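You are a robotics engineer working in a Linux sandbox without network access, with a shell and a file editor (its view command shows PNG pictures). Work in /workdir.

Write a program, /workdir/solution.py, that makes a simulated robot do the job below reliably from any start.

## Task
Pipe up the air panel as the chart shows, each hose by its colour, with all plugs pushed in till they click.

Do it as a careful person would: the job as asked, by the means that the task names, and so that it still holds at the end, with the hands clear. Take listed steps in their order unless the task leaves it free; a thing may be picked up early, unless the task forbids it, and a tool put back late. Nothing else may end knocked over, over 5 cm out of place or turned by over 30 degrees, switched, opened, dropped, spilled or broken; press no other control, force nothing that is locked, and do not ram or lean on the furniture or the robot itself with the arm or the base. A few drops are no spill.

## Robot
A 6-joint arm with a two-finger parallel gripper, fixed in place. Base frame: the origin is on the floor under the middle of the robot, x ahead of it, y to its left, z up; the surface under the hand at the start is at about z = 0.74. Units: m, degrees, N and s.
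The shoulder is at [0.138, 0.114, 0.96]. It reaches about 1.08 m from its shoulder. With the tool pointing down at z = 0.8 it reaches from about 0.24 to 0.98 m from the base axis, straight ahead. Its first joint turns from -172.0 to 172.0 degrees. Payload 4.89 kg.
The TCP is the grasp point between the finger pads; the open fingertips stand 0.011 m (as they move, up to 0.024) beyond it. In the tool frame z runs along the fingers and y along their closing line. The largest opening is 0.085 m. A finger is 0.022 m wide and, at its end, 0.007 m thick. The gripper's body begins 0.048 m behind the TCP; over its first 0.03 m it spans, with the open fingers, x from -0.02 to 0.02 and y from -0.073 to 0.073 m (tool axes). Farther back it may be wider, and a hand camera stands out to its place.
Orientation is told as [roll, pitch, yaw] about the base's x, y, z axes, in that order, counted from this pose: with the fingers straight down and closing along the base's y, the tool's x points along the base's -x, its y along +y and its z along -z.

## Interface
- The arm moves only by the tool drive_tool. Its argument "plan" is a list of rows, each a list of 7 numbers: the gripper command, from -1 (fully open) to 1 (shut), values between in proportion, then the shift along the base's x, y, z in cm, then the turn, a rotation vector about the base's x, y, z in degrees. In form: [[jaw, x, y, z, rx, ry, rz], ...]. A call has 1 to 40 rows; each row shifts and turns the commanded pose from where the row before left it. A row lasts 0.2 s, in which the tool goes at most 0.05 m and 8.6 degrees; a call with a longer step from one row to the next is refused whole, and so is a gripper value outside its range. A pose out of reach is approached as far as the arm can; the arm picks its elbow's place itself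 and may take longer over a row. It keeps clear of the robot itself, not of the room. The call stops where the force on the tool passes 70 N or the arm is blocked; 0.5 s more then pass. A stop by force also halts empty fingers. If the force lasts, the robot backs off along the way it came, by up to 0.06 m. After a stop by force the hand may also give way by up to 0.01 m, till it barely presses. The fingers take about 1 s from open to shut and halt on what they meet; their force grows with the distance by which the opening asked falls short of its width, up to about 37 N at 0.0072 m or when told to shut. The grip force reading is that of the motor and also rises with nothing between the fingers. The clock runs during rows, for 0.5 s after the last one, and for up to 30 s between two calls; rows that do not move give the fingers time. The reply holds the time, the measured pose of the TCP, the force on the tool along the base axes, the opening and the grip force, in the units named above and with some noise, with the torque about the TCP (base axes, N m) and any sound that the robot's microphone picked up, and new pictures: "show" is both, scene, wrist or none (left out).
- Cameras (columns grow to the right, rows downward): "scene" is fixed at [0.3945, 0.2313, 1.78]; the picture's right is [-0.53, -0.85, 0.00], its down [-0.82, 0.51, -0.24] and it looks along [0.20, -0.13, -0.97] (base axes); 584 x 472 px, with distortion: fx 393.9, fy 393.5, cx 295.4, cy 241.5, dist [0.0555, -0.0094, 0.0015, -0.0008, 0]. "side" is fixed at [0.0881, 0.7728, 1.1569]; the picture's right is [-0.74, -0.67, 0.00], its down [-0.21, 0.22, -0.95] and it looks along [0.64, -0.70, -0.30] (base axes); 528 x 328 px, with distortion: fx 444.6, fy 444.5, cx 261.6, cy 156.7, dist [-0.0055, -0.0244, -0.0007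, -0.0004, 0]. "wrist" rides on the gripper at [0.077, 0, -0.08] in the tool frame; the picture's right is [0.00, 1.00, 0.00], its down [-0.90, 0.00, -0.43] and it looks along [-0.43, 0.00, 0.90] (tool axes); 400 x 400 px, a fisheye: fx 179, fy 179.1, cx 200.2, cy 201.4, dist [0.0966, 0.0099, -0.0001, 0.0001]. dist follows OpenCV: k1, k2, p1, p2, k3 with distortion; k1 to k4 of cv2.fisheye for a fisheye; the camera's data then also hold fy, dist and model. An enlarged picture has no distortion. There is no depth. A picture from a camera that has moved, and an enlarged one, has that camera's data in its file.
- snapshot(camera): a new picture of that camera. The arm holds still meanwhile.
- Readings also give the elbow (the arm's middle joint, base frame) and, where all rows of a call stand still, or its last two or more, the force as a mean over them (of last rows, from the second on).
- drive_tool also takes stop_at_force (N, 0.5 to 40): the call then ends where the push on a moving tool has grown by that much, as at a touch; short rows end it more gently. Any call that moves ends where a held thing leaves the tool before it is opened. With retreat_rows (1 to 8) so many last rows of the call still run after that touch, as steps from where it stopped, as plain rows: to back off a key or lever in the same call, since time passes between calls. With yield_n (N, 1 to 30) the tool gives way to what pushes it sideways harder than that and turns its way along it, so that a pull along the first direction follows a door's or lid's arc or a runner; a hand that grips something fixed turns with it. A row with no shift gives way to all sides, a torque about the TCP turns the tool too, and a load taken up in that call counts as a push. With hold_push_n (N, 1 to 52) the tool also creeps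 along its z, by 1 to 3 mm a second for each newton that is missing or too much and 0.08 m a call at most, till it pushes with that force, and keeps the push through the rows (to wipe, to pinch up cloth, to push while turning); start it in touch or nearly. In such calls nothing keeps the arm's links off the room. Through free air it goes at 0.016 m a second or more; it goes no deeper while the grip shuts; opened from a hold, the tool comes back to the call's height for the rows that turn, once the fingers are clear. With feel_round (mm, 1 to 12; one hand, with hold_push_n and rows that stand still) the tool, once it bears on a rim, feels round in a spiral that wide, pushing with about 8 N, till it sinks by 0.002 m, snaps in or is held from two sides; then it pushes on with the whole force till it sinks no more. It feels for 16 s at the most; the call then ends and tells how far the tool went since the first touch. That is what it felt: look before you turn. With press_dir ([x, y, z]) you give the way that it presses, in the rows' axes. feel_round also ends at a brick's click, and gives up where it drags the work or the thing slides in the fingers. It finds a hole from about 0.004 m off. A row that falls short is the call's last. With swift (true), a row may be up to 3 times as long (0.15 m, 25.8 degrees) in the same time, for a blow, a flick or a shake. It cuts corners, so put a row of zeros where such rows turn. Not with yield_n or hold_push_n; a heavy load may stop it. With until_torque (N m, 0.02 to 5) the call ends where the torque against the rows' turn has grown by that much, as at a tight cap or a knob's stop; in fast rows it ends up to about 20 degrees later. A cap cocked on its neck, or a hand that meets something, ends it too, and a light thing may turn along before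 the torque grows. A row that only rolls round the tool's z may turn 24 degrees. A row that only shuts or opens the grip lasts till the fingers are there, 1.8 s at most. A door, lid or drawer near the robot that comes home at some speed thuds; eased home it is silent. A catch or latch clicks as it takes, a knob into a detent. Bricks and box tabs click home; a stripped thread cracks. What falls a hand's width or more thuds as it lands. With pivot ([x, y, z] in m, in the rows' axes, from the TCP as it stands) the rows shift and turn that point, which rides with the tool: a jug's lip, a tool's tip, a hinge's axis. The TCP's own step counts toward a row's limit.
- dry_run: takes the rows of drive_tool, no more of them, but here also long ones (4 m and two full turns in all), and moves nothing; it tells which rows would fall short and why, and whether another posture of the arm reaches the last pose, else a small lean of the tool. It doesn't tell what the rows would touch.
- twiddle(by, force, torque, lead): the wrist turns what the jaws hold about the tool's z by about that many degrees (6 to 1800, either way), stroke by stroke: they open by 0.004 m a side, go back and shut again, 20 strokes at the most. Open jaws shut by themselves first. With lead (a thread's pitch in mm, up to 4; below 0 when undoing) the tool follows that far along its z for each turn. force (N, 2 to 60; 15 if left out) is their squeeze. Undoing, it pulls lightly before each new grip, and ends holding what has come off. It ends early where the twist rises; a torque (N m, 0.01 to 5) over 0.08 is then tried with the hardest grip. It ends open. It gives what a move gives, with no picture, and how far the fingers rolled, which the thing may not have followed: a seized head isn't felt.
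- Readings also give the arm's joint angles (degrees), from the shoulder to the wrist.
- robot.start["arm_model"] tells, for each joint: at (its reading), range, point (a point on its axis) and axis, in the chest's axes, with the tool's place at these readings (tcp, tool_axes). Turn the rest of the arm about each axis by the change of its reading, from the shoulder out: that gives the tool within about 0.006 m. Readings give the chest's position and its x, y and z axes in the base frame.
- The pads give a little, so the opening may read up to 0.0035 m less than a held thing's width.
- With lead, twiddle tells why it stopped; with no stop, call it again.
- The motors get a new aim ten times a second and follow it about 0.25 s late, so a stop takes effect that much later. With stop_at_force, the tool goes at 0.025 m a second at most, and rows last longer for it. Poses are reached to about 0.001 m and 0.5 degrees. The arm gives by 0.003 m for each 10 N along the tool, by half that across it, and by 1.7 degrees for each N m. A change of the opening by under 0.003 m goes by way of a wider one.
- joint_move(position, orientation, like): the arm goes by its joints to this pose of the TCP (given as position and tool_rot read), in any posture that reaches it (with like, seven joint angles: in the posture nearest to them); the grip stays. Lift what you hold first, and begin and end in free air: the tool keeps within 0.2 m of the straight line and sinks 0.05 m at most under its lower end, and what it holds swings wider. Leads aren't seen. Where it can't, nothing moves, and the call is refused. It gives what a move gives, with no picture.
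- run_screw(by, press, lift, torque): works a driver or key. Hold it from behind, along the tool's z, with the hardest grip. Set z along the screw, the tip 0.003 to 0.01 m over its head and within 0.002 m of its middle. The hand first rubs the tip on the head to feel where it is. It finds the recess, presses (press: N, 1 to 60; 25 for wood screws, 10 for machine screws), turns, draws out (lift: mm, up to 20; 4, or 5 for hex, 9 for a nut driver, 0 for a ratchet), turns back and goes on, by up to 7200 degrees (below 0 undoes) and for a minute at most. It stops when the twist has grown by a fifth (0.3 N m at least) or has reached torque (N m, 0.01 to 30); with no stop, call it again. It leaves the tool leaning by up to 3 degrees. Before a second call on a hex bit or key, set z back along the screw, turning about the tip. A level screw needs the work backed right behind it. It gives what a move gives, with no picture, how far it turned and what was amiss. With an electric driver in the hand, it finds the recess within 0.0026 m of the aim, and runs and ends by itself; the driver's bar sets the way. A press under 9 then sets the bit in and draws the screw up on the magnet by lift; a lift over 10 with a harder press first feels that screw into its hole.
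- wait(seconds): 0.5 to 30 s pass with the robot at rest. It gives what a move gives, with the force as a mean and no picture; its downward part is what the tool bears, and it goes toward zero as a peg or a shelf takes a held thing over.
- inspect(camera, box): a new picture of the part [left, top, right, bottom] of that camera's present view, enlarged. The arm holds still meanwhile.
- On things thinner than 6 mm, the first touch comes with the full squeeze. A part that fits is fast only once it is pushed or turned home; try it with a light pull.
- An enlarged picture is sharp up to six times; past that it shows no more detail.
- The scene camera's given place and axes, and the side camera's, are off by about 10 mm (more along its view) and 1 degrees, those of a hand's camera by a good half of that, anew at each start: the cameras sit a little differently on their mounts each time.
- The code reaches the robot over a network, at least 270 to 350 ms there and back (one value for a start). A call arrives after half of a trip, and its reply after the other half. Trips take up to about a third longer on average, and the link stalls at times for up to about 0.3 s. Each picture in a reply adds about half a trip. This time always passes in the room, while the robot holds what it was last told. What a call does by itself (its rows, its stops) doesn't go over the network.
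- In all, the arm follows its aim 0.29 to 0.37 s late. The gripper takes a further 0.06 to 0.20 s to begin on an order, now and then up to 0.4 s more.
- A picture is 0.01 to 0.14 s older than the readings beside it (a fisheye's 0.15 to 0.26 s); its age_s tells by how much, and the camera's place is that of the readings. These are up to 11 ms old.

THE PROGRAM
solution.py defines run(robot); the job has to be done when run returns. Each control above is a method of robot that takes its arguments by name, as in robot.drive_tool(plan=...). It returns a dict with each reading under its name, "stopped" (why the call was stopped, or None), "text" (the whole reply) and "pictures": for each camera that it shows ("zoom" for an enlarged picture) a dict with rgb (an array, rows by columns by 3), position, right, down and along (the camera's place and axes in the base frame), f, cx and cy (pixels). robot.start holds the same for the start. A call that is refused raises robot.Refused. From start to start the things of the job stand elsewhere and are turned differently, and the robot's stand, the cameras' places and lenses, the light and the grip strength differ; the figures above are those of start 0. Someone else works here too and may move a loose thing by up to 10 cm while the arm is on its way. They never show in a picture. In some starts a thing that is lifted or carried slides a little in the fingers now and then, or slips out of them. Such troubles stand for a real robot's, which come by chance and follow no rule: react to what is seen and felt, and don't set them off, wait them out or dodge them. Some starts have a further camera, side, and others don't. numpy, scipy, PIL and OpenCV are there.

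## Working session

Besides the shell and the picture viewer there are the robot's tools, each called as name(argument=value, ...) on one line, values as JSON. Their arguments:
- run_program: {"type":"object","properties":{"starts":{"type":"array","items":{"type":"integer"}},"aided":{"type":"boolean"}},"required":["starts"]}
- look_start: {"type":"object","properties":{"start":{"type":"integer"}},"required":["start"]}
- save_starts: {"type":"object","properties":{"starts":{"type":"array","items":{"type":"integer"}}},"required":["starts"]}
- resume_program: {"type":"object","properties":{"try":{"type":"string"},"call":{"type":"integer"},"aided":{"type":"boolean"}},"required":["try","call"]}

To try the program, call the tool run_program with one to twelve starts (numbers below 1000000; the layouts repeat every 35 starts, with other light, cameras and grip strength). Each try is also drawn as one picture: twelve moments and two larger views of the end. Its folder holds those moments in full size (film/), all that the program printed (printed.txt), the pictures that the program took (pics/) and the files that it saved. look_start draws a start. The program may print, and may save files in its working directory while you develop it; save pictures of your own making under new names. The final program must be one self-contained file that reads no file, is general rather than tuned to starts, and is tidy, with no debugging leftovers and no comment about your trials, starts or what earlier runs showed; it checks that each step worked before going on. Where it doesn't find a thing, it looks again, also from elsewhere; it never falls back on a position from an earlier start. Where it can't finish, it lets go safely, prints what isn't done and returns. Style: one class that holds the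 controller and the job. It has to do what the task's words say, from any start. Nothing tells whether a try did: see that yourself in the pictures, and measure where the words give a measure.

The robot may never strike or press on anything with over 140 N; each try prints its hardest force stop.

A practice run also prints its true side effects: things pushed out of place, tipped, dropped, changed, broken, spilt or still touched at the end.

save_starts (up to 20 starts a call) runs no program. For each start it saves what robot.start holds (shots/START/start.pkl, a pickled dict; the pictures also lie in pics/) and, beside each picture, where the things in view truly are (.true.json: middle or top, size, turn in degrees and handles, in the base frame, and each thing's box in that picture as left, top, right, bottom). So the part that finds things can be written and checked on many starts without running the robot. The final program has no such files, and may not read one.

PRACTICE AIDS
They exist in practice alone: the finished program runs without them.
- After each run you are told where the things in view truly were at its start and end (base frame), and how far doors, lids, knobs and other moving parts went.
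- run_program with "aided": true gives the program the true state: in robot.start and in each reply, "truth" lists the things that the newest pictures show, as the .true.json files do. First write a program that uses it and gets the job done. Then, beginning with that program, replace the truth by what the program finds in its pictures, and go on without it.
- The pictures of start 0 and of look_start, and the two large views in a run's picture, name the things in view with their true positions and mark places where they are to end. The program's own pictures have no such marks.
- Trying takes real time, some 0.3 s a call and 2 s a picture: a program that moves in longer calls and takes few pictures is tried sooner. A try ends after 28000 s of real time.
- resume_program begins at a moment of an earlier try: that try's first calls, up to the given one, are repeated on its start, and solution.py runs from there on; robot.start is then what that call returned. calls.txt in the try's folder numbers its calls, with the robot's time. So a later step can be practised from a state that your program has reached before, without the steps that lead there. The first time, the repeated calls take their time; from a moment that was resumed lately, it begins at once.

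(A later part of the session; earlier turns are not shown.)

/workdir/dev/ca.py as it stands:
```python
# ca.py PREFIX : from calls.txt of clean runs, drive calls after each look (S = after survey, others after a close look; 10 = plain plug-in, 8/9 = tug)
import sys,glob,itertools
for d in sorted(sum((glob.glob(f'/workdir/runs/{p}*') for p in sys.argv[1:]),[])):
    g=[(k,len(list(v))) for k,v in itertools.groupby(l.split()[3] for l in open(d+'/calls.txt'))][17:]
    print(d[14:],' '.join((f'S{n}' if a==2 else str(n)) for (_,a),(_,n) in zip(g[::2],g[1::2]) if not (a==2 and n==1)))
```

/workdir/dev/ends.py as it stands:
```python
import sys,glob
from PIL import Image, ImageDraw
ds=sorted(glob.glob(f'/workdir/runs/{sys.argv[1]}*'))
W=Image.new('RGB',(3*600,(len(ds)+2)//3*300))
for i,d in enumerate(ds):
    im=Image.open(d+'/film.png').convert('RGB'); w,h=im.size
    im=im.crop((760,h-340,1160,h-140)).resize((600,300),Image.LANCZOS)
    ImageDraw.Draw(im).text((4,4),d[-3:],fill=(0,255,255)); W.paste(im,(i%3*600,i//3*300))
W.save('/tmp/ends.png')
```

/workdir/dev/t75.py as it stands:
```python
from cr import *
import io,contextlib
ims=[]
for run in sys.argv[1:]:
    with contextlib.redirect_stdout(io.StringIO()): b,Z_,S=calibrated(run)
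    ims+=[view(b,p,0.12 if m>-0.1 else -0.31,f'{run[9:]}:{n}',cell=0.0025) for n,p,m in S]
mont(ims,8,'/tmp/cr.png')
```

run_program(starts=[667,668,670,671,672,673,674,675,676,677,679,692])

```text
start 667: the program ran to its end; ended at 572 s after 207 calls; force stops 0; side effects: none; picture: runs/044_start667/film.png
truly, at the start (base frame, m): black air hose middle [0.607, 0.493, 0.743]; black hose plug middle [0.55, 0.369, 0.747], turned -14.0 degrees; black hose plug middle [0.604, 0.354, 0.747], turned -14.0 degrees; black air hose middle [0.653, 0.583, 0.743]; black hose plug middle [0.655, 0.446, 0.748], turned -55.0 degrees; black hose plug middle [0.709, 0.456, 0.747], turned 18.0 degrees; blue air hose middle [0.629, -0.013, 0.742]; blue hose plug middle [0.615, 0.121, 0.747], turned -155.0 degrees; blue hose plug middle [0.67, 0.122, 0.747], turned -175.0 degrees; white air hose middle [0.58, 0.154, 0.743]; white hose plug middle [0.544, 0.23, 0.747], turned -36.0 degrees; white hose plug middle [0.599, 0.241, 0.747], turned -145.0 degrees; blue air hose middle [0.738, -0.145, 0.742]; blue hose plug middle [0.668, -0.026, 0.747], turned -150.0 degrees; blue hose plug middle [0.721, -0.008, 0.747], turned -152.0 degrees; red air hose middle [0.706, 0.338, 0.746]
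truly, at the end (base frame, m): black air hose middle [0.68, 0.398, 0.768]; black hose plug middle [0.774, 0.241, 0.78], turned 62.0 degrees; black hose plug middle [0.774, 0.57, 0.78], turned -92.0 degrees; black air hose middle [0.676, 0.425, 0.762]; black hose plug middle [0.774, 0.283, 0.78], turned 89.0 degrees; black hose plug middle [0.774, 0.495, 0.78], turned 97.0 degrees; blue air hose middle [0.675, 0.028, 0.759]; blue hose plug middle [0.774, 0.199, 0.78], turned 88.0 degrees; blue hose plug middle [0.774, -0.145, 0.78], turned 92.0 degrees; white air hose middle [0.697, 0.099, 0.765]; white hose plug middle [0.774, 0.157, 0.78], turned 89.0 degrees; white hose plug middle [0.774, 0.035, 0.78], turned -92.0 degrees; blue air hose middle [0.643, 0.036, 0.758]; blue hose plug middle [0.774, 0.115, 0.78], turned 92.0 degrees; blue hose plug middle [0.774, -0.04, 0.78], turned 105.0 degrees; red air hose middle [0.719, 0.362, 0.757]
All hoses are plugged in.

start 668: the program ran to its end; ended at 587 s after 221 calls; force stops 0; side effects: none; picture: runs/044_start668/film.png
truly, at the start (base frame, m): black air hose middle [0.63, 0.57, 0.743]; black hose plug middle [0.637, 0.43, 0.747], turned 35.0 degrees; black hose plug middle [0.693, 0.447, 0.747], turned -44.0 degrees; black air hose middle [0.692, 0.455, 0.742]; black hose plug middle [0.633, 0.329, 0.747], turned 3.0 degrees; black hose plug middle [0.687, 0.316, 0.747], turned 8.0 degrees; blue air hose middle [0.599, -0.094, 0.742]; blue hose plug middle [0.568, 0.041, 0.747], turned -168.0 degrees; blue hose plug middle [0.624, 0.042, 0.747], turned -169.0 degrees; white air hose middle [0.604, 0.151, 0.743]; white hose plug middle [0.587, 0.237, 0.747], turned -60.0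 degrees; white hose plug middle [0.642, 0.23, 0.747], turned -125.0 degrees; blue air hose middle [0.694, -0.212, 0.742]; blue hose plug middle [0.683, -0.074, 0.747], turned -176.0 degrees; blue hose plug middle [0.739, -0.081, 0.747], turned -177.0 degrees; red air hose middle [0.751, 0.249, 0.751]
truly, at the end (base frame, m): black air hose middle [0.65, 0.344, 0.755]; black hose plug middle [0.774, 0.233, 0.78], turned 92.0 degrees; black hose plug middle [0.774, 0.445, 0.78], turned 86.0 degrees; black air hose middle [0.669, 0.356, 0.759]; black hose plug middle [0.774, 0.191, 0.78], turned -99.0 degrees; black hose plug middle [0.774, 0.52, 0.78], turned -111.0 degrees; blue air hose middle [0.675, -0.023, 0.759]; blue hose plug middle [0.774, 0.149, 0.78], turned 90.0 degrees; blue hose plug middle [0.773, -0.195, 0.78], turned -81.0 degrees; white air hose middle [0.696, 0.045, 0.768]; white hose plug middle [0.774, 0.107, 0.78], turned 90.0 degrees; white hose plug middle [0.774, -0.015, 0.78], turned -100.0 degrees; blue air hose middle [0.643, -0.012, 0.758]; blue hose plug middle [0.774, 0.065, 0.78], turned 93.0 degrees; blue hose plug middle [0.774, -0.09, 0.78], turned -93.0 degrees; red air hose middle [0.719, 0.306, 0.763]
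All hoses are plugged in.

start 670: the program ran to its end; ended at 586 s after 239 calls; force stops 0; side effects: none; picture: runs/044_start670/film.png
truly, at the start (base frame, m): black air hose middle [0.537, 0.628, 0.742]; black hose plug middle [0.541, 0.49, 0.747], turned 21.0 degrees; black hose plug middle [0.596, 0.503, 0.747], turned 24.0 degrees; black air hose middle [0.637, 0.617, 0.742]; black hose plug middle [0.645, 0.479, 0.747], turned 22.0 degrees; black hose plug middle [0.699, 0.493, 0.747], turned 25.0 degrees; blue air hose middle [0.675, 0.015, 0.742]; blue hose plug middle [0.66, 0.153, 0.747], turned -167.0 degrees; blue hose plug middle [0.716, 0.148, 0.747], turned -32.0 degrees; white air hose middle [0.62, 0.177, 0.743]; white hose plug middle [0.583, 0.256, 0.747], turned -98.0 degrees; white hose plug middle [0.638, 0.262, 0.747], turned -67.0 degrees; blue air hose middle [0.744, -0.062, 0.743]; blue hose plug middle [0.694, 0.068, 0.748], turned 100.0 degrees; blue hose plug middle [0.751, 0.077, 0.747], turned -141.0 degrees; red air hose middle [0.722, 0.381, 0.746]
truly, at the end (base frame, m): black air hose middle [0.67, 0.455, 0.759]; black hose plug middle [0.774, 0.291, 0.78], turned 89.0 degrees; black hose plug middle [0.774, 0.62, 0.78], turned -88.0 degrees; black air hose middle [0.649, 0.438, 0.756]; black hose plug middle [0.774, 0.333, 0.78], turned 96.0 degrees; black hose plug middle [0.774, 0.545, 0.78], turned 97.0 degrees; blue air hose middle [0.674, 0.076, 0.76]; blue hose plug middle [0.774, 0.249, 0.78], turned 81.0 degrees; blue hose plug middle [0.774, -0.095, 0.78], turned 109.0 degrees; white air hose middle [0.695, 0.148, 0.77]; white hose plug middle [0.774, 0.207, 0.78], turned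 86.0 degrees; white hose plug middle [0.774, 0.085, 0.78], turned -93.0 degrees; blue air hose middle [0.645, 0.076, 0.756]; blue hose plug middle [0.774, 0.165, 0.78], turned -91.0 degrees; blue hose plug middle [0.774, 0.01, 0.78], turned -91.0 degrees; red air hose middle [0.719, 0.413, 0.758]
All hoses are plugged in.

start 671: the program ran to its end; ended at 572 s after 207 calls; force stops 0; side effects: none; picture: runs/044_start671/film.png
truly, at the start (base frame, m): black air hose middle [0.605, 0.52, 0.742]; black hose plug middle [0.579, 0.384, 0.747], turned 8.0 degrees; black hose plug middle [0.635, 0.385, 0.747], turned 11.0 degrees; black air hose middle [0.722, 0.434, 0.742]; black hose plug middle [0.685, 0.3, 0.747], turned 4.0 degrees; black hose plug middle [0.741, 0.297, 0.747], turned 6.0 degrees; blue air hose middle [0.638, -0.163, 0.742]; blue hose plug middle [0.601, -0.029, 0.747], turned -163.0 degrees; blue hose plug middle [0.657, -0.025, 0.747], turned -167.0 degrees; white air hose middle [0.643, 0.125, 0.743]; white hose plug middle [0.638, 0.212, 0.747], turned -68.0 degrees; white hose plug middle [0.692, 0.197, 0.747], turned -134.0 degrees; blue air hose middle [0.708, -0.055, 0.742]; blue hose plug middle [0.624, 0.058, 0.747], turned -150.0 degrees; blue hose plug middle [0.677, 0.076, 0.747], turned -156.0 degrees; red air hose middle [0.781, 0.271, 0.746]
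truly, at the end (base frame, m): black air hose middle [0.72, 0.356, 0.761]; black hose plug middle [0.824, 0.191, 0.78], turned -94.0 degrees; black hose plug middle [0.824, 0.52, 0.78], turned -91.0 degrees; black air hose middle [0.699, 0.339, 0.756]; black hose plug middle [0.824, 0.233, 0.78], turned 116.0 degrees; black hose plug middle [0.824, 0.445, 0.78], turned 96.0 degrees; blue air hose middle [0.724, -0.024, 0.764]; blue hose plug middle [0.824, 0.149, 0.78], turned 87.0 degrees; blue hose plug middle [0.824, -0.195, 0.78], turned 89.0 degrees; white air hose middle [0.746, 0.045, 0.766]; white hose plug middle [0.824, 0.107, 0.78], turned 89.0 degrees; white hose plug middle [0.824, -0.015, 0.78], turned 98.0 degrees; blue air hose middle [0.698, -0.037, 0.757]; blue hose plug middle [0.824, 0.065, 0.78], turned 91.0 degrees; blue hose plug middle [0.824, -0.09, 0.78], turned 101.0 degrees; red air hose middle [0.768, 0.312, 0.759]
All hoses are plugged in.

start 672: the program ran to its end; ended at 484 s after 181 calls; force stops 0; side effects: none; picture: runs/044_start672/film.png
truly, at the start (base frame, m): black air hose middle [0.584, 0.475, 0.742]; black hose plug middle [0.579, 0.336, 0.747], turned 18.0 degrees; black hose plug middle [0.634, 0.346, 0.747], turned 19.0 degrees; black air hose middle [0.763, 0.432, 0.742]; black hose plug middle [0.689, 0.315, 0.747], turned -13.0 degrees; black hose plug middle [0.741, 0.295, 0.747], turned -11.0 degrees; blue air hose middle [0.644, -0.045, 0.742]; blue hose plug middle [0.684, 0.082, 0.747], turned 163.0 degrees; blue hose plug middle [0.737, 0.061, 0.747], turned 167.0 degrees; white air hose middle [0.652, 0.15, 0.743]; white hose plug middle [0.615, 0.229, 0.747], turned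 -45.0 degrees; white hose plug middle [0.671, 0.235, 0.747], turned -111.0 degrees; blue air hose middle [0.764, -0.154, 0.742]; blue hose plug middle [0.686, -0.04, 0.747], turned -11.0 degrees; blue hose plug middle [0.738, -0.018, 0.747], turned -150.0 degrees; red air hose middle [0.769, 0.271, 0.746]
truly, at the end (base frame, m): black air hose middle [0.72, 0.356, 0.761]; black hose plug middle [0.824, 0.191, 0.78], turned -88.0 degrees; black hose plug middle [0.824, 0.52, 0.78], turned -90.0 degrees; black air hose middle [0.699, 0.339, 0.756]; black hose plug middle [0.824, 0.233, 0.78], turned -89.0 degrees; black hose plug middle [0.824, 0.445, 0.78], turned 92.0 degrees; blue air hose middle [0.727, -0.02, 0.758]; blue hose plug middle [0.824, 0.149, 0.78], turned 91.0 degrees; blue hose plug middle [0.824, -0.195, 0.78], turned 90.0 degrees; white air hose middle [0.746, 0.045, 0.767]; white hose plug middle [0.824, 0.107, 0.78], turned 94.0 degrees; white hose plug middle [0.824, -0.015, 0.78], turned -85.0 degrees; blue air hose middle [0.693, -0.013, 0.758]; blue hose plug middle [0.824, 0.065, 0.78], turned -104.0 degrees; blue hose plug middle [0.824, -0.09, 0.78], turned -94.0 degrees; red air hose middle [0.766, 0.314, 0.758]
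All hoses are plugged in.

start 673: the program ran to its end; ended at 566 s after 207 calls; force stops 0; side effects: none; picture: runs/044_start673/film.png
truly, at the start (base frame, m): black air hose middle [0.689, 0.528, 0.742]; black hose plug middle [0.658, 0.388, 0.747], turned 0.0 degrees; black hose plug middle [0.714, 0.397, 0.747], turned 33.0 degrees; black air hose middle [0.767, 0.597, 0.742]; black hose plug middle [0.748, 0.47, 0.747], turned 14.0 degrees; black hose plug middle [0.803, 0.454, 0.747], turned -180.0 degrees; blue air hose middle [0.632, -0.044, 0.742]; blue hose plug middle [0.666, 0.091, 0.747], turned 154.0 degrees; blue hose plug middle [0.716, 0.066, 0.747], turned 154.0 degrees; white air hose middle [0.752, 0.222, 0.743]; white hose plug middle [0.693, 0.287, 0.747], turned -12.0 degrees; white hose plug middle [0.745, 0.309, 0.747], turned -29.0 degrees; blue air hose middle [0.81, -0.155, 0.742]; blue hose plug middle [0.785, -0.018, 0.747], turned -171.0 degrees; blue hose plug middle [0.841, -0.02, 0.747], turned -172.0 degrees; red air hose middle [0.807, 0.335, 0.748]
truly, at the end (base frame, m): black air hose middle [0.77, 0.407, 0.759]; black hose plug middle [0.874, 0.241, 0.78], turned -100.0 degrees; black hose plug middle [0.874, 0.57, 0.78], turned -92.0 degrees; black air hose middle [0.75, 0.391, 0.755]; black hose plug middle [0.874, 0.283, 0.78], turned -96.0 degrees; black hose plug middle [0.874, 0.495, 0.78], turned -91.0 degrees; blue air hose middle [0.775, 0.027, 0.758]; blue hose plug middle [0.874, 0.199, 0.78], turned 89.0 degrees; blue hose plug middle [0.874, -0.145, 0.78], turned 91.0 degrees; white air hose middle [0.796, 0.095, 0.768]; white hose plug middle [0.874, 0.157, 0.78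], turned 87.0 degrees; white hose plug middle [0.874, 0.035, 0.78], turned 93.0 degrees; blue air hose middle [0.743, 0.038, 0.759]; blue hose plug middle [0.874, 0.115, 0.78], turned 87.0 degrees; blue hose plug middle [0.874, -0.04, 0.78], turned -88.0 degrees; red air hose middle [0.817, 0.366, 0.763]
All hoses are plugged in.

start 674: the program ran to its end; ended at 737 s after 267 calls; force stops 0; side effects: none; picture: runs/044_start674/film.png
truly, at the start (base frame, m): black air hose middle [0.612, 0.573, 0.742]; black hose plug middle [0.581, 0.438, 0.747], turned 6.0 degrees; black hose plug middle [0.637, 0.437, 0.747], turned 8.0 degrees; black air hose middle [0.785, 0.561, 0.742]; black hose plug middle [0.71, 0.444, 0.747], turned -14.0 degrees; black hose plug middle [0.762, 0.424, 0.747], turned -12.0 degrees; blue air hose middle [0.654, -0.039, 0.743]; blue hose plug middle [0.617, 0.11, 0.747], turned -100.0 degrees; blue hose plug middle [0.672, 0.079, 0.747], turned 9.0 degrees; white air hose middle [0.669, 0.249, 0.743]; white hose plug middle [0.636, 0.33, 0.747], turned -55.0 degrees; white hose plug middle [0.692, 0.334, 0.747], turned -119.0 degrees; blue air hose middle [0.718, -0.059, 0.743]; blue hose plug middle [0.715, 0.074, 0.747], turned -14.0 degrees; blue hose plug middle [0.771, 0.075, 0.747], turned -12.0 degrees; red air hose middle [0.765, 0.317, 0.749]
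truly, at the end (base frame, m): black air hose middle [0.72, 0.407, 0.76]; black hose plug middle [0.824, 0.241, 0.78], turned -92.0 degrees; black hose plug middle [0.824, 0.57, 0.78], turned -90.0 degrees; black air hose middle [0.7, 0.391, 0.755]; black hose plug middle [0.824, 0.283, 0.78], turned -90.0 degrees; black hose plug middle [0.824, 0.495, 0.78], turned -91.0 degrees; blue air hose middle [0.738, 0.026, 0.768]; blue hose plug middle [0.824, -0.145, 0.78], turned -99.0 degrees; blue hose plug middle [0.824, 0.199, 0.781], turned 72.0 degrees; white air hose middle [0.747, 0.097, 0.763]; white hose plug middle [0.824, 0.157, 0.78], turned 89.0 degrees; white hose plug middle [0.824, 0.035, 0.78], turned 128.0 degrees; blue air hose middle [0.697, 0.052, 0.758]; blue hose plug middle [0.824, 0.115, 0.78], turned 91.0 degrees; blue hose plug middle [0.824, -0.04, 0.78], turned -92.0 degrees; red air hose middle [0.767, 0.364, 0.759]
All hoses are plugged in.

start 675: the program ran to its end; ended at 734 s after 288 calls; force stops 0; side effects: none; picture: runs/044_start675/film.png
truly, at the start (base frame, m): black air hose middle [0.615, 0.512, 0.742]; black hose plug middle [0.618, 0.374, 0.747], turned 21.0 degrees; black hose plug middle [0.673, 0.386, 0.747], turned 23.0 degrees; black air hose middle [0.786, 0.582, 0.742]; black hose plug middle [0.73, 0.458, 0.747], turned -15.0 degrees; black hose plug middle [0.783, 0.441, 0.747], turned -12.0 degrees; blue air hose middle [0.706, -0.187, 0.744]; blue hose plug middle [0.649, -0.078, 0.747], turned -177.0 degrees; blue hose plug middle [0.721, -0.033, 0.747], turned 178.0 degrees; white air hose middle [0.657, 0.212, 0.743]; white hose plug middle [0.66, 0.299, 0.747], turned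 -74.0 degrees; white hose plug middle [0.713, 0.279, 0.747], turned -139.0 degrees; blue air hose middle [0.721, -0.103, 0.742]; blue hose plug middle [0.71, 0.031, 0.747], turned -13.0 degrees; blue hose plug middle [0.766, 0.032, 0.747], turned -137.0 degrees; red air hose middle [0.791, 0.302, 0.75]
truly, at the end (base frame, m): black air hose middle [0.72, 0.408, 0.759]; black hose plug middle [0.824, 0.241, 0.78], turned -91.0 degrees; black hose plug middle [0.824, 0.57, 0.78], turned -93.0 degrees; black air hose middle [0.699, 0.385, 0.757]; black hose plug middle [0.824, 0.283, 0.78], turned 97.0 degrees; black hose plug middle [0.824, 0.495, 0.78], turned -87.0 degrees; blue air hose middle [0.695, 0.028, 0.756]; blue hose plug middle [0.823, 0.115, 0.781], turned -31.0 degrees; blue hose plug middle [0.824, -0.04, 0.78], turned 92.0 degrees; white air hose middle [0.747, 0.095, 0.764]; white hose plug middle [0.824, 0.157, 0.78], turned 91.0 degrees; white hose plug middle [0.824, 0.035, 0.78], turned 104.0 degrees; blue air hose middle [0.724, 0.027, 0.763]; blue hose plug middle [0.824, 0.199, 0.78], turned 91.0 degrees; blue hose plug middle [0.824, -0.145, 0.78], turned 94.0 degrees; red air hose middle [0.768, 0.36, 0.762]
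All hoses are plugged in.

start 676: the program ran to its end; ended at 633 s after 249 calls; force stops 0; side effects: none; picture: runs/044_start676/film.png
truly, at the start (base frame, m): black air hose middle [0.675, 0.547, 0.743]; black hose plug middle [0.629, 0.416, 0.747], turned -8.0 degrees; black hose plug middle [0.691, 0.408, 0.747], turned 6.0 degrees; black air hose middle [0.632, 0.429, 0.742]; black hose plug middle [0.641, 0.291, 0.747], turned 19.0 degrees; black hose plug middle [0.695, 0.305, 0.747], turned 21.0 degrees; blue air hose middle [0.539, -0.235, 0.742]; blue hose plug middle [0.541, -0.096, 0.747], turned 178.0 degrees; blue hose plug middle [0.596, -0.109, 0.747], turned 177.0 degrees; white air hose middle [0.639, 0.139, 0.743]; white hose plug middle [0.627, 0.225, 0.747], turned -80.0 degrees; white hose plug middle [0.682, 0.215, 0.747], turned -176.0 degrees; blue air hose middle [0.69, -0.25, 0.742]; blue hose plug middle [0.66, -0.114, 0.747], turned -169.0 degrees; blue hose plug middle [0.716, -0.114, 0.747], turned -170.0 degrees; red air hose middle [0.726, 0.239, 0.746]
truly, at the end (base frame, m): black air hose middle [0.65, 0.299, 0.755]; black hose plug middle [0.774, 0.183, 0.78], turned -100.0 degrees; black hose plug middle [0.774, 0.395, 0.78], turned 95.0 degrees; black air hose middle [0.67, 0.305, 0.76]; black hose plug middle [0.774, 0.141, 0.78], turned 83.0 degrees; black hose plug middle [0.774, 0.47, 0.78], turned 93.0 degrees; blue air hose middle [0.674, -0.073, 0.761]; blue hose plug middle [0.774, 0.099, 0.78], turned -86.0 degrees; blue hose plug middle [0.774, -0.245, 0.78], turned 92.0 degrees; white air hose middle [0.703, -0.001, 0.774]; white hose plug middle [0.774, -0.065, 0.78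], turned 88.0 degrees; white hose plug middle [0.774, 0.057, 0.78], turned -90.0 degrees; blue air hose middle [0.644, -0.058, 0.757]; blue hose plug middle [0.774, 0.015, 0.78], turned 86.0 degrees; blue hose plug middle [0.774, -0.14, 0.78], turned -95.0 degrees; red air hose middle [0.728, 0.257, 0.761]
All hoses are plugged in.

start 677: the program ran to its end; ended at 544 s after 205 calls; force stops 0; side effects: none; picture: runs/044_start677/film.png
truly, at the start (base frame, m): black air hose middle [0.524, 0.429, 0.743]; black hose plug middle [0.496, 0.29, 0.747], turned 179.0 degrees; black hose plug middle [0.552, 0.297, 0.747], turned 179.0 degrees; black air hose middle [0.581, 0.514, 0.743]; black hose plug middle [0.578, 0.38, 0.747], turned 12.0 degrees; black hose plug middle [0.633, 0.381, 0.747], turned 149.0 degrees; blue air hose middle [0.545, -0.127, 0.742]; blue hose plug middle [0.481, -0.004, 0.747], turned -154.0 degrees; blue hose plug middle [0.535, 0.011, 0.747], turned -155.0 degrees; white air hose middle [0.596, 0.07, 0.743]; white hose plug middle [0.532, 0.13, 0.747], turned -25.0 degrees; white hose plug middle [0.582, 0.156, 0.747], turned -90.0 degrees; blue air hose middle [0.662, -0.208, 0.742]; blue hose plug middle [0.634, -0.073, 0.747], turned -169.0 degrees; blue hose plug middle [0.69, -0.072, 0.747], turned -170.0 degrees; red air hose middle [0.693, 0.27, 0.746]
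truly, at the end (base frame, m): black air hose middle [0.632, 0.346, 0.768]; black hose plug middle [0.724, 0.191, 0.78], turned 87.0 degrees; black hose plug middle [0.724, 0.519, 0.78], turned 86.0 degrees; black air hose middle [0.622, 0.371, 0.761]; black hose plug middle [0.724, 0.233, 0.78], turned 90.0 degrees; black hose plug middle [0.724, 0.445, 0.78], turned 93.0 degrees; blue air hose middle [0.623, -0.023, 0.764]; blue hose plug middle [0.724, 0.149, 0.781], turned 42.0 degrees; blue hose plug middle [0.724, -0.195, 0.78], turned -92.0 degrees; white air hose middle [0.646, 0.046, 0.766]; white hose plug middle [0.724, 0.107, 0.78], turned 90.0 degrees; white hose plug middle [0.724, -0.015, 0.78], turned -90.0 degrees; blue air hose middle [0.594, -0.014, 0.756]; blue hose plug middle [0.724, 0.065, 0.78], turned 91.0 degrees; blue hose plug middle [0.724, -0.09, 0.78], turned -91.0 degrees; red air hose middle [0.67, 0.311, 0.756]
All hoses are plugged in.

start 679: the program ran to its end; ended at 600 s after 239 calls; force stops 0; side effects: none; picture: runs/044_start679/film.png
truly, at the start (base frame, m): black air hose middle [0.607, 0.666, 0.742]; black hose plug middle [0.613, 0.518, 0.747], turned 12.0 degrees; black hose plug middle [0.649, 0.549, 0.747], turned 4.0 degrees; black air hose middle [0.702, 0.593, 0.742]; black hose plug middle [0.707, 0.461, 0.747], turned -164.0 degrees; black hose plug middle [0.765, 0.463, 0.747], turned 28.0 degrees; blue air hose middle [0.576, -0.096, 0.742]; blue hose plug middle [0.613, 0.038, 0.747], turned 153.0 degrees; blue hose plug middle [0.663, 0.012, 0.747], turned 153.0 degrees; white air hose middle [0.677, 0.122, 0.743]; white hose plug middle [0.644, 0.203, 0.747], turned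 -49.0 degrees; white hose plug middle [0.699, 0.206, 0.747], turned -115.0 degrees; blue air hose middle [0.795, -0.026, 0.742]; blue hose plug middle [0.719, 0.078, 0.747], turned -130.0 degrees; blue hose plug middle [0.762, 0.114, 0.747], turned -134.0 degrees; red air hose middle [0.754, 0.395, 0.746]
truly, at the end (base frame, m): black air hose middle [0.72, 0.456, 0.76]; black hose plug middle [0.824, 0.291, 0.78], turned -88.0 degrees; black hose plug middle [0.824, 0.62, 0.78], turned -90.0 degrees; black air hose middle [0.7, 0.44, 0.755]; black hose plug middle [0.824, 0.333, 0.78], turned -148.0 degrees; black hose plug middle [0.824, 0.545, 0.78], turned -90.0 degrees; blue air hose middle [0.724, 0.077, 0.759]; blue hose plug middle [0.823, 0.249, 0.779], turned -109.0 degrees; blue hose plug middle [0.824, -0.095, 0.78], turned 94.0 degrees; white air hose middle [0.745, 0.146, 0.773]; white hose plug middle [0.824, 0.207, 0.78], turned -78.0 degrees; white hose plug middle [0.824, 0.085, 0.78], turned 30.0 degrees; blue air hose middle [0.695, 0.097, 0.756]; blue hose plug middle [0.824, 0.165, 0.78], turned -95.0 degrees; blue hose plug middle [0.824, 0.01, 0.78], turned -95.0 degrees; red air hose middle [0.769, 0.412, 0.758]
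All hoses are plugged in.

start 692: the program ran to its end; ended at 590 s after 221 calls; force stops 0; side effects: none; picture: runs/044_start692/film.png
truly, at the start (base frame, m): black air hose middle [0.672, 0.455, 0.743]; black hose plug middle [0.614, 0.33, 0.747], turned 163.0 degrees; black hose plug middle [0.668, 0.317, 0.747], turned 166.0 degrees; black air hose middle [0.736, 0.542, 0.744]; black hose plug middle [0.75, 0.418, 0.747], turned 25.0 degrees; black hose plug middle [0.793, 0.407, 0.747], turned 16.0 degrees; blue air hose middle [0.544, -0.153, 0.731]; blue hose plug middle [0.583, -0.021, 0.747], turned 149.0 degrees; blue hose plug middle [0.632, -0.05, 0.747], turned 148.0 degrees; white air hose middle [0.687, 0.068, 0.743]; white hose plug middle [0.65, 0.147, 0.747], turned -60.0 degrees; white hose plug middle [0.706, 0.153, 0.747], turned -93.0 degrees; blue air hose middle [0.739, -0.075, 0.743]; blue hose plug middle [0.674, 0.048, 0.747], turned 148.0 degrees; blue hose plug middle [0.727, 0.064, 0.747], turned -136.0 degrees; red air hose middle [0.768, 0.29, 0.746]
truly, at the end (base frame, m): black air hose middle [0.72, 0.357, 0.759]; black hose plug middle [0.824, 0.191, 0.78], turned -99.0 degrees; black hose plug middle [0.824, 0.52, 0.78], turned -90.0 degrees; black air hose middle [0.716, 0.336, 0.759]; black hose plug middle [0.824, 0.445, 0.78], turned 91.0 degrees; black hose plug middle [0.824, 0.233, 0.78], turned 92.0 degrees; blue air hose middle [0.694, -0.008, 0.756]; blue hose plug middle [0.824, 0.065, 0.78], turned -88.0 degrees; blue hose plug middle [0.824, -0.09, 0.78], turned 90.0 degrees; white air hose middle [0.747, 0.044, 0.765]; white hose plug middle [0.824, 0.107, 0.78], turned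 91.0 degrees; white hose plug middle [0.824, -0.015, 0.78], turned -60.0 degrees; blue air hose middle [0.724, -0.023, 0.761]; blue hose plug middle [0.824, 0.149, 0.78], turned -89.0 degrees; blue hose plug middle [0.824, -0.195, 0.78], turned -95.0 degrees; red air hose middle [0.769, 0.314, 0.756]
All hoses are plugged in.
```

```bash
cd /workdir; python3 dev/ends.py 044; python3 dev/ca.py 044; cd dev; python3 t75.py 044_start674 044_start675 044_start676; cmp ../solution.py solution_final_v16.py && echo same; grep -cE "DEV|open\(|pickle|truth" ../solution.py
```

```text
044_start667 10 10 10 10 10 10 8 10 1 8 10 10 10 10
044_start668 10 10 10 10 10 10 8 10 1 8 10 1 8 10 10 10
044_start670 10 10 10 10 10 10 6 6 10 8 8 10 10 10 1 8 10
044_start671 10 10 10 10 1 8 10 10 10 10 10 10 8 10
044_start672 10 10 10 10 10 10 10 10 10 10 10
044_start673 10 10 10 10 10 10 8 10 10 10 10 1 8 10
044_start674 1 8 10 10 1 6 6 8 10 10 10 10 8 10 8 10 1 8 10 10 10
044_start675 1 8 10 10 8 10 10 10 8 10 10 25 6 6 S8 6 10 10 10 10
044_start676 10 10 10 10 1 8 10 10 8 10 10 1 8 10 1 8 10 1 8 10
044_start677 10 10 10 10 10 10 8 10 10 8 10 10 10
044_start679 10 10 8 10 10 10 8 10 10 10 1 8 16 10 1 8 10
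044_start692 10 10 10 8 10 1 8 10 10 10 1 8 10 10 10 10
same
0
```

View /tmp/ends.png

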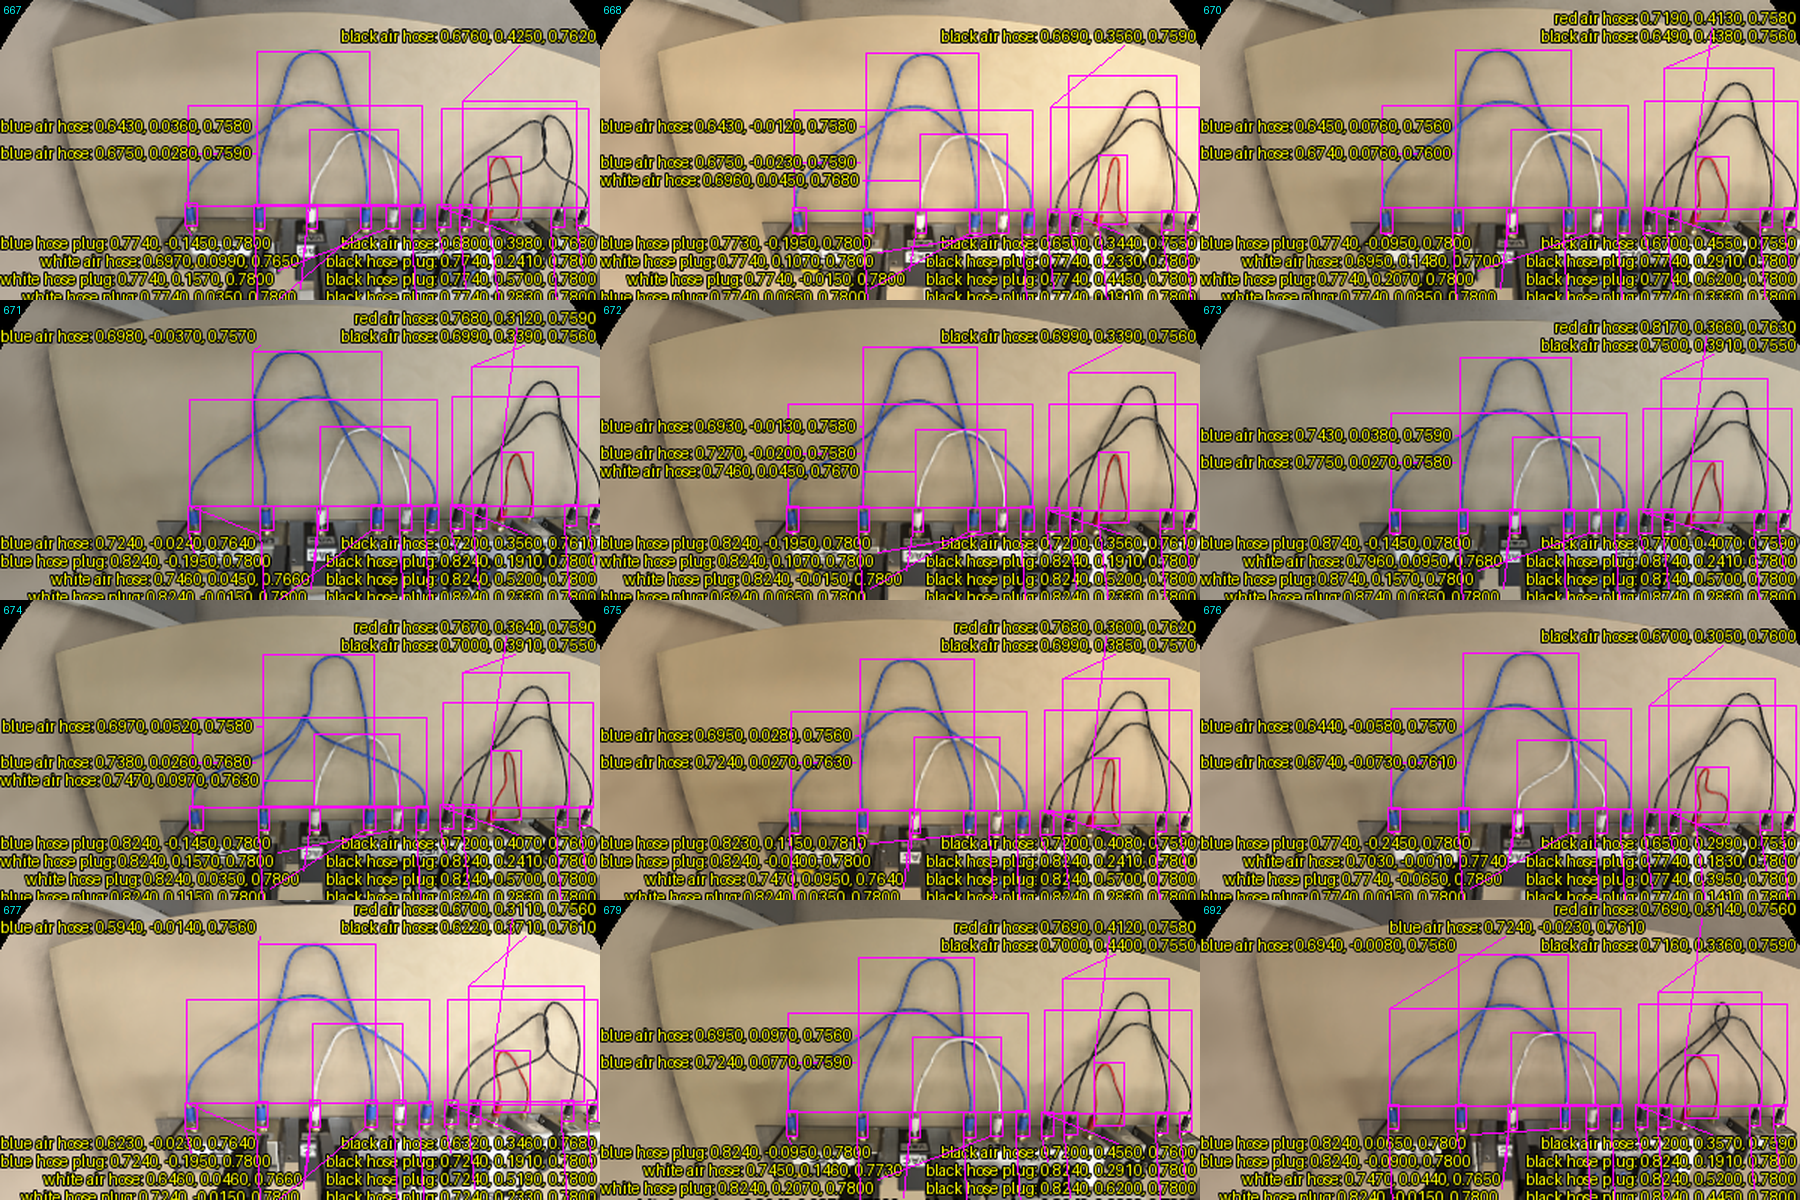

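View /tmp/cr.png

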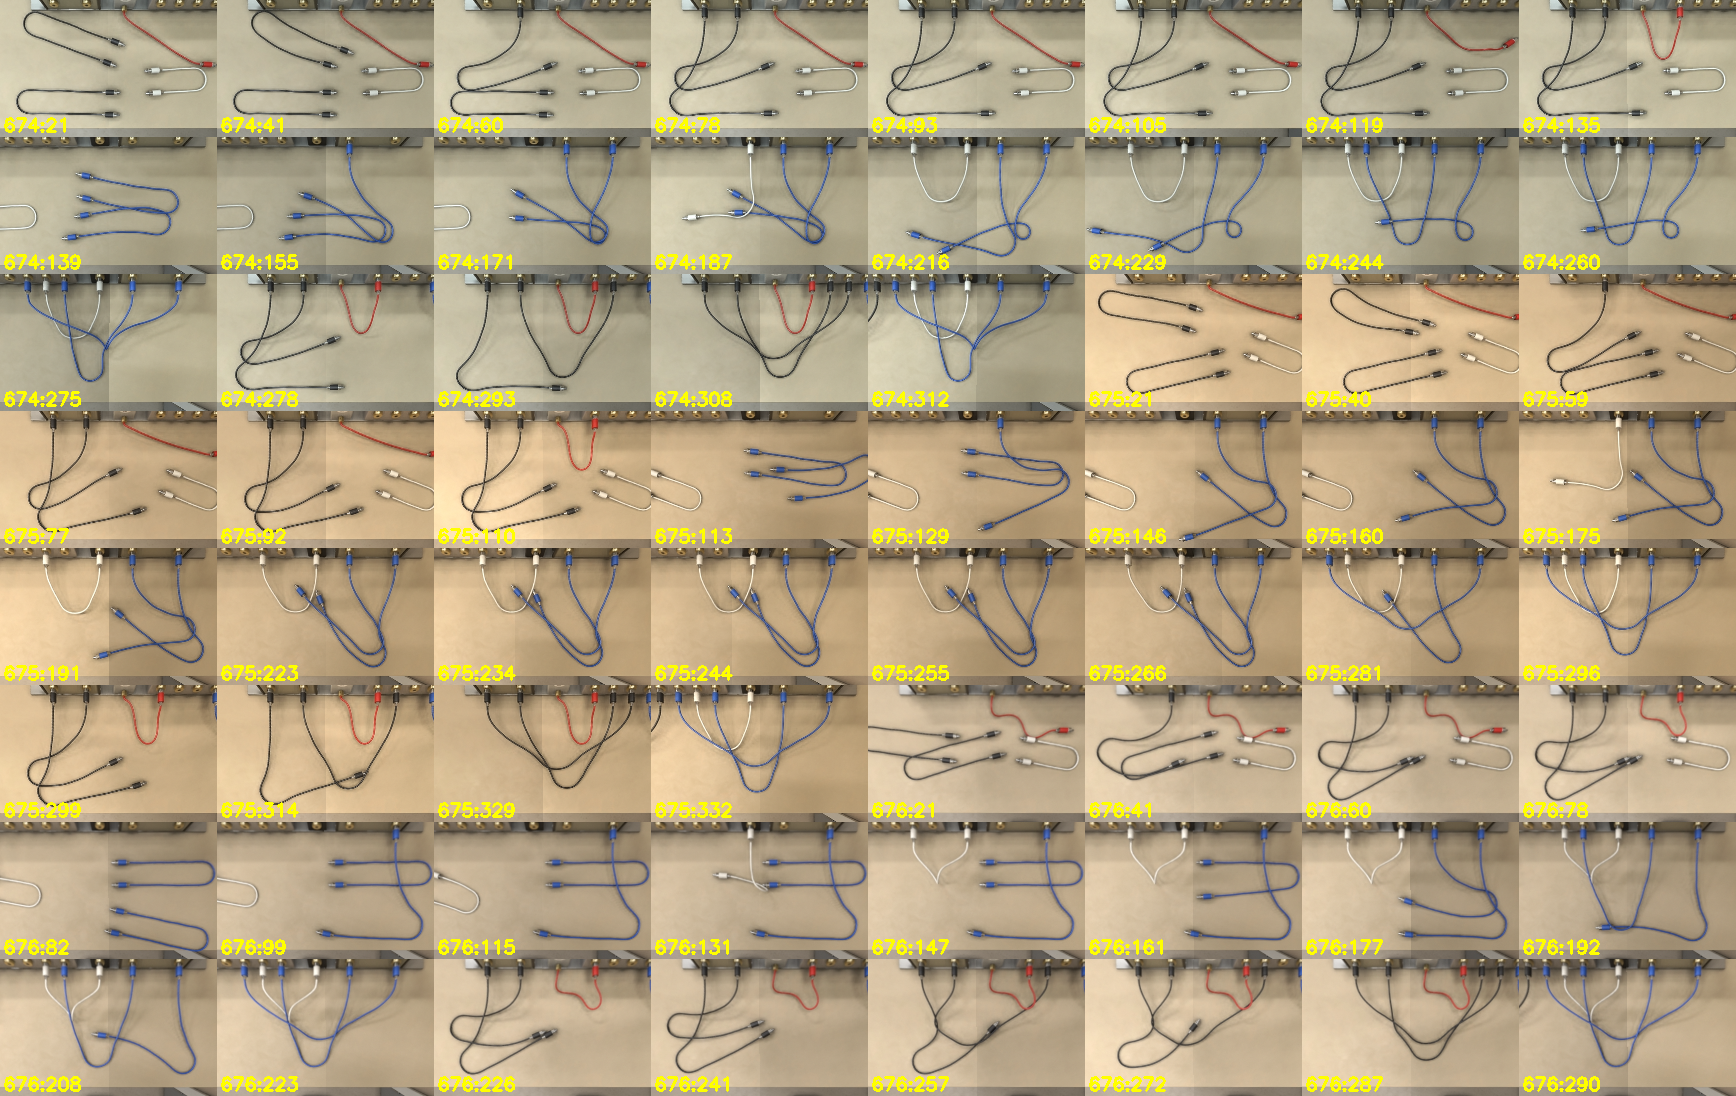

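```bash
cd /workdir && cmp solution.py dev/solution_final_v16.py && echo same && python3 -m py_compile solution.py && wc -l solution.py && grep -nE "open\(|truth|DEV|np\.load|pickle|imwrite|imread|\.save\(" solution.py; grep -nE "^class |^def " solution.py; sed -n 1,90p solution.py
```

```text
same
1134 solution.py
73:class PanelPiper:
1133:def run(robot):
"""Pipes up the air panel: finds the sockets, traces the hoses and plugs them in."""
from collections import namedtuple
from itertools import combinations, permutations

import cv2
import numpy as np
from scipy import ndimage
from scipy.optimize import least_squares
from scipy.spatial.transform import Rotation

# The panel frame has its origin on the table under the mouth of port P, x into
# the sockets, y along the row of sockets and z up. Lengths are in metres.
PORTS = {"STOP OUT": 0.245, "STOP IN": 0.170, "P": 0.0, "1": -0.042, "2": -0.084,
         "3": -0.126, "4": -0.168, "5": -0.210, "VAC": -0.290, "LIFT UP": -0.365,
         "LIFT DOWN": -0.470}
PORT_HEIGHT = 0.040
AIR_OUTLET = np.array([-0.003, 0.082, 0.02])
TABLE_EDGE, TABLE_END = -0.29, 0.475
TABLE_HEIGHT = 0.74
# A wall stands to the right of the table; the forearm clears it with the wrist left of this.
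RIGHT_LIMIT = -0.54

# The chart: each hose from left to right. The red one comes fixed to the AIR unit.
CHART = {"red": [("AIR", "P")],
         "black": [("STOP OUT", "2"), ("STOP IN", "1")],
         "blue": [("3", "LIFT DOWN"), ("5", "LIFT UP")],
         "white": [("4", "VAC")]}
HOSE_LENGTH = {"red": 0.25, "black": 0.458, "blue": 0.458, "white": 0.26}
COLOURS = {port: colour for colour, hoses in CHART.items() for hose in hoses for port in hose}
MATES = {a: b for hoses in CHART.values() for hose in hoses for a, b in permutations(hose)}
SHORT = ("red", "white")
# The long spans are closed last, so that they do not come to lie over loose plugs.
Half = namedtuple("Half", "middle outermost ports")
LEFT = Half(0.12, "STOP OUT", ["STOP IN", "STOP OUT", "P", "1", "2"])
RIGHT = Half(-0.31, "LIFT DOWN", ["LIFT UP", "LIFT DOWN", "VAC", "4", "5", "3"])
STAGES = [(LEFT, LEFT.ports[:3])] + 4 * [(RIGHT, RIGHT.ports), (LEFT, LEFT.ports)]

# A plug, measured from the middle of its sleeve.
PLUG_RADIUS, SLEEVE_LENGTH = 0.007, 0.021
COLLAR, NOSE, TAIL = 0.0185, 0.028, 0.019
# How it looks from above: a layer, a stretch along it and one across it (mm), and a weight.
PLUG_PATTERN = [("own", (-8, 8), (-5, 5), 0.1), ("any", (-8, 8), (-5, 5), 0.375),
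                ("own", (-8, 8), (-11, -9), -0.08), ("own", (-8, 8), (9, 11), -0.08),
                ("own", (-15, -13), (-5, 5), -0.22), ("metal", (13, 23), (-1, 1), 0.28),
                ("hose", (-28, -22), (0, 0), 0.19), ("hose", (-42, -30), (0, 0), 0.125),
                ("hose", (32, 40), (0, 0), -0.04)]
# For a plug in a port: the mix of red, green and blue that shows its sleeve, and where that begins.
SLEEVES = {"red": ((1, -1, 0), 0.008), "black": ((0, -1, 0), 0.008),
           "blue": ((-1, 0, 1), 0.008), "white": ((0, 1, 0), 0.0068)}

FINGERS_DOWN = np.diag([-1.0, 1.0, -1.0])
CAMERA_IN_TOOL = np.array([0.077, 0.0, -0.08])
FINGERTIP = 0.0244
FULL_OPENING, PLUG_OPENING, HOSE_OPENING = 0.085, 0.021, 0.011
# The arm: where its first two axes meet, the links of its wrist and the length of the rest.
SHOULDER = np.array([0.06, 0.0, 0.96])
WRIST_ASIDE, WRIST_AHEAD, WRIST_TO_TCP, ARM_LENGTH = 0.134, 0.1, 0.242, 0.817
CARRY_HEIGHT = 0.068
X, Y, Z = np.eye(3)
CELL = 0.001
HOSE_STEP = 0.004
# A hose that rises to a port looks longer from above, by about this much.
RISE = 0.017
# The cost at which a traced way is no hose at all.
LOST_WAY = 50.0

Plug = namedtuple("Plug", "colour centre heading score")
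Way = namedtuple("Way", "cost points headings")
Grip = namedtuple("Grip", "shift depth pitch roll")
LooseEnd = namedtuple("LooseEnd", "plug way anchor goals")


class PanelPiper:
    """The controller of the arm and the job it does."""

    def __init__(self, robot):
        self.robot = robot
        self.reply = robot.start
        self.origin = np.zeros(3)
        self.heading = 0.0
        self.camera_error = np.zeros(6)
        self.jaw = -1.0
        self.aim, self.angles = np.zeros(3), np.zeros(3)
        self.adopt_pose()
        self.lens = robot.start["pictures"]["wrist"]
        self.lens_axes = self.camera_axes(self.lens) @ self.rotation(self.angles)
        self.reading_bias = (self.aim + self.rotation(self.angles) @ CAMERA_IN_TOOL
                             - self.lens["position"])
        self.seated = {"AIR"}
        self.gaps, self.gap_readings = {}, {}
```

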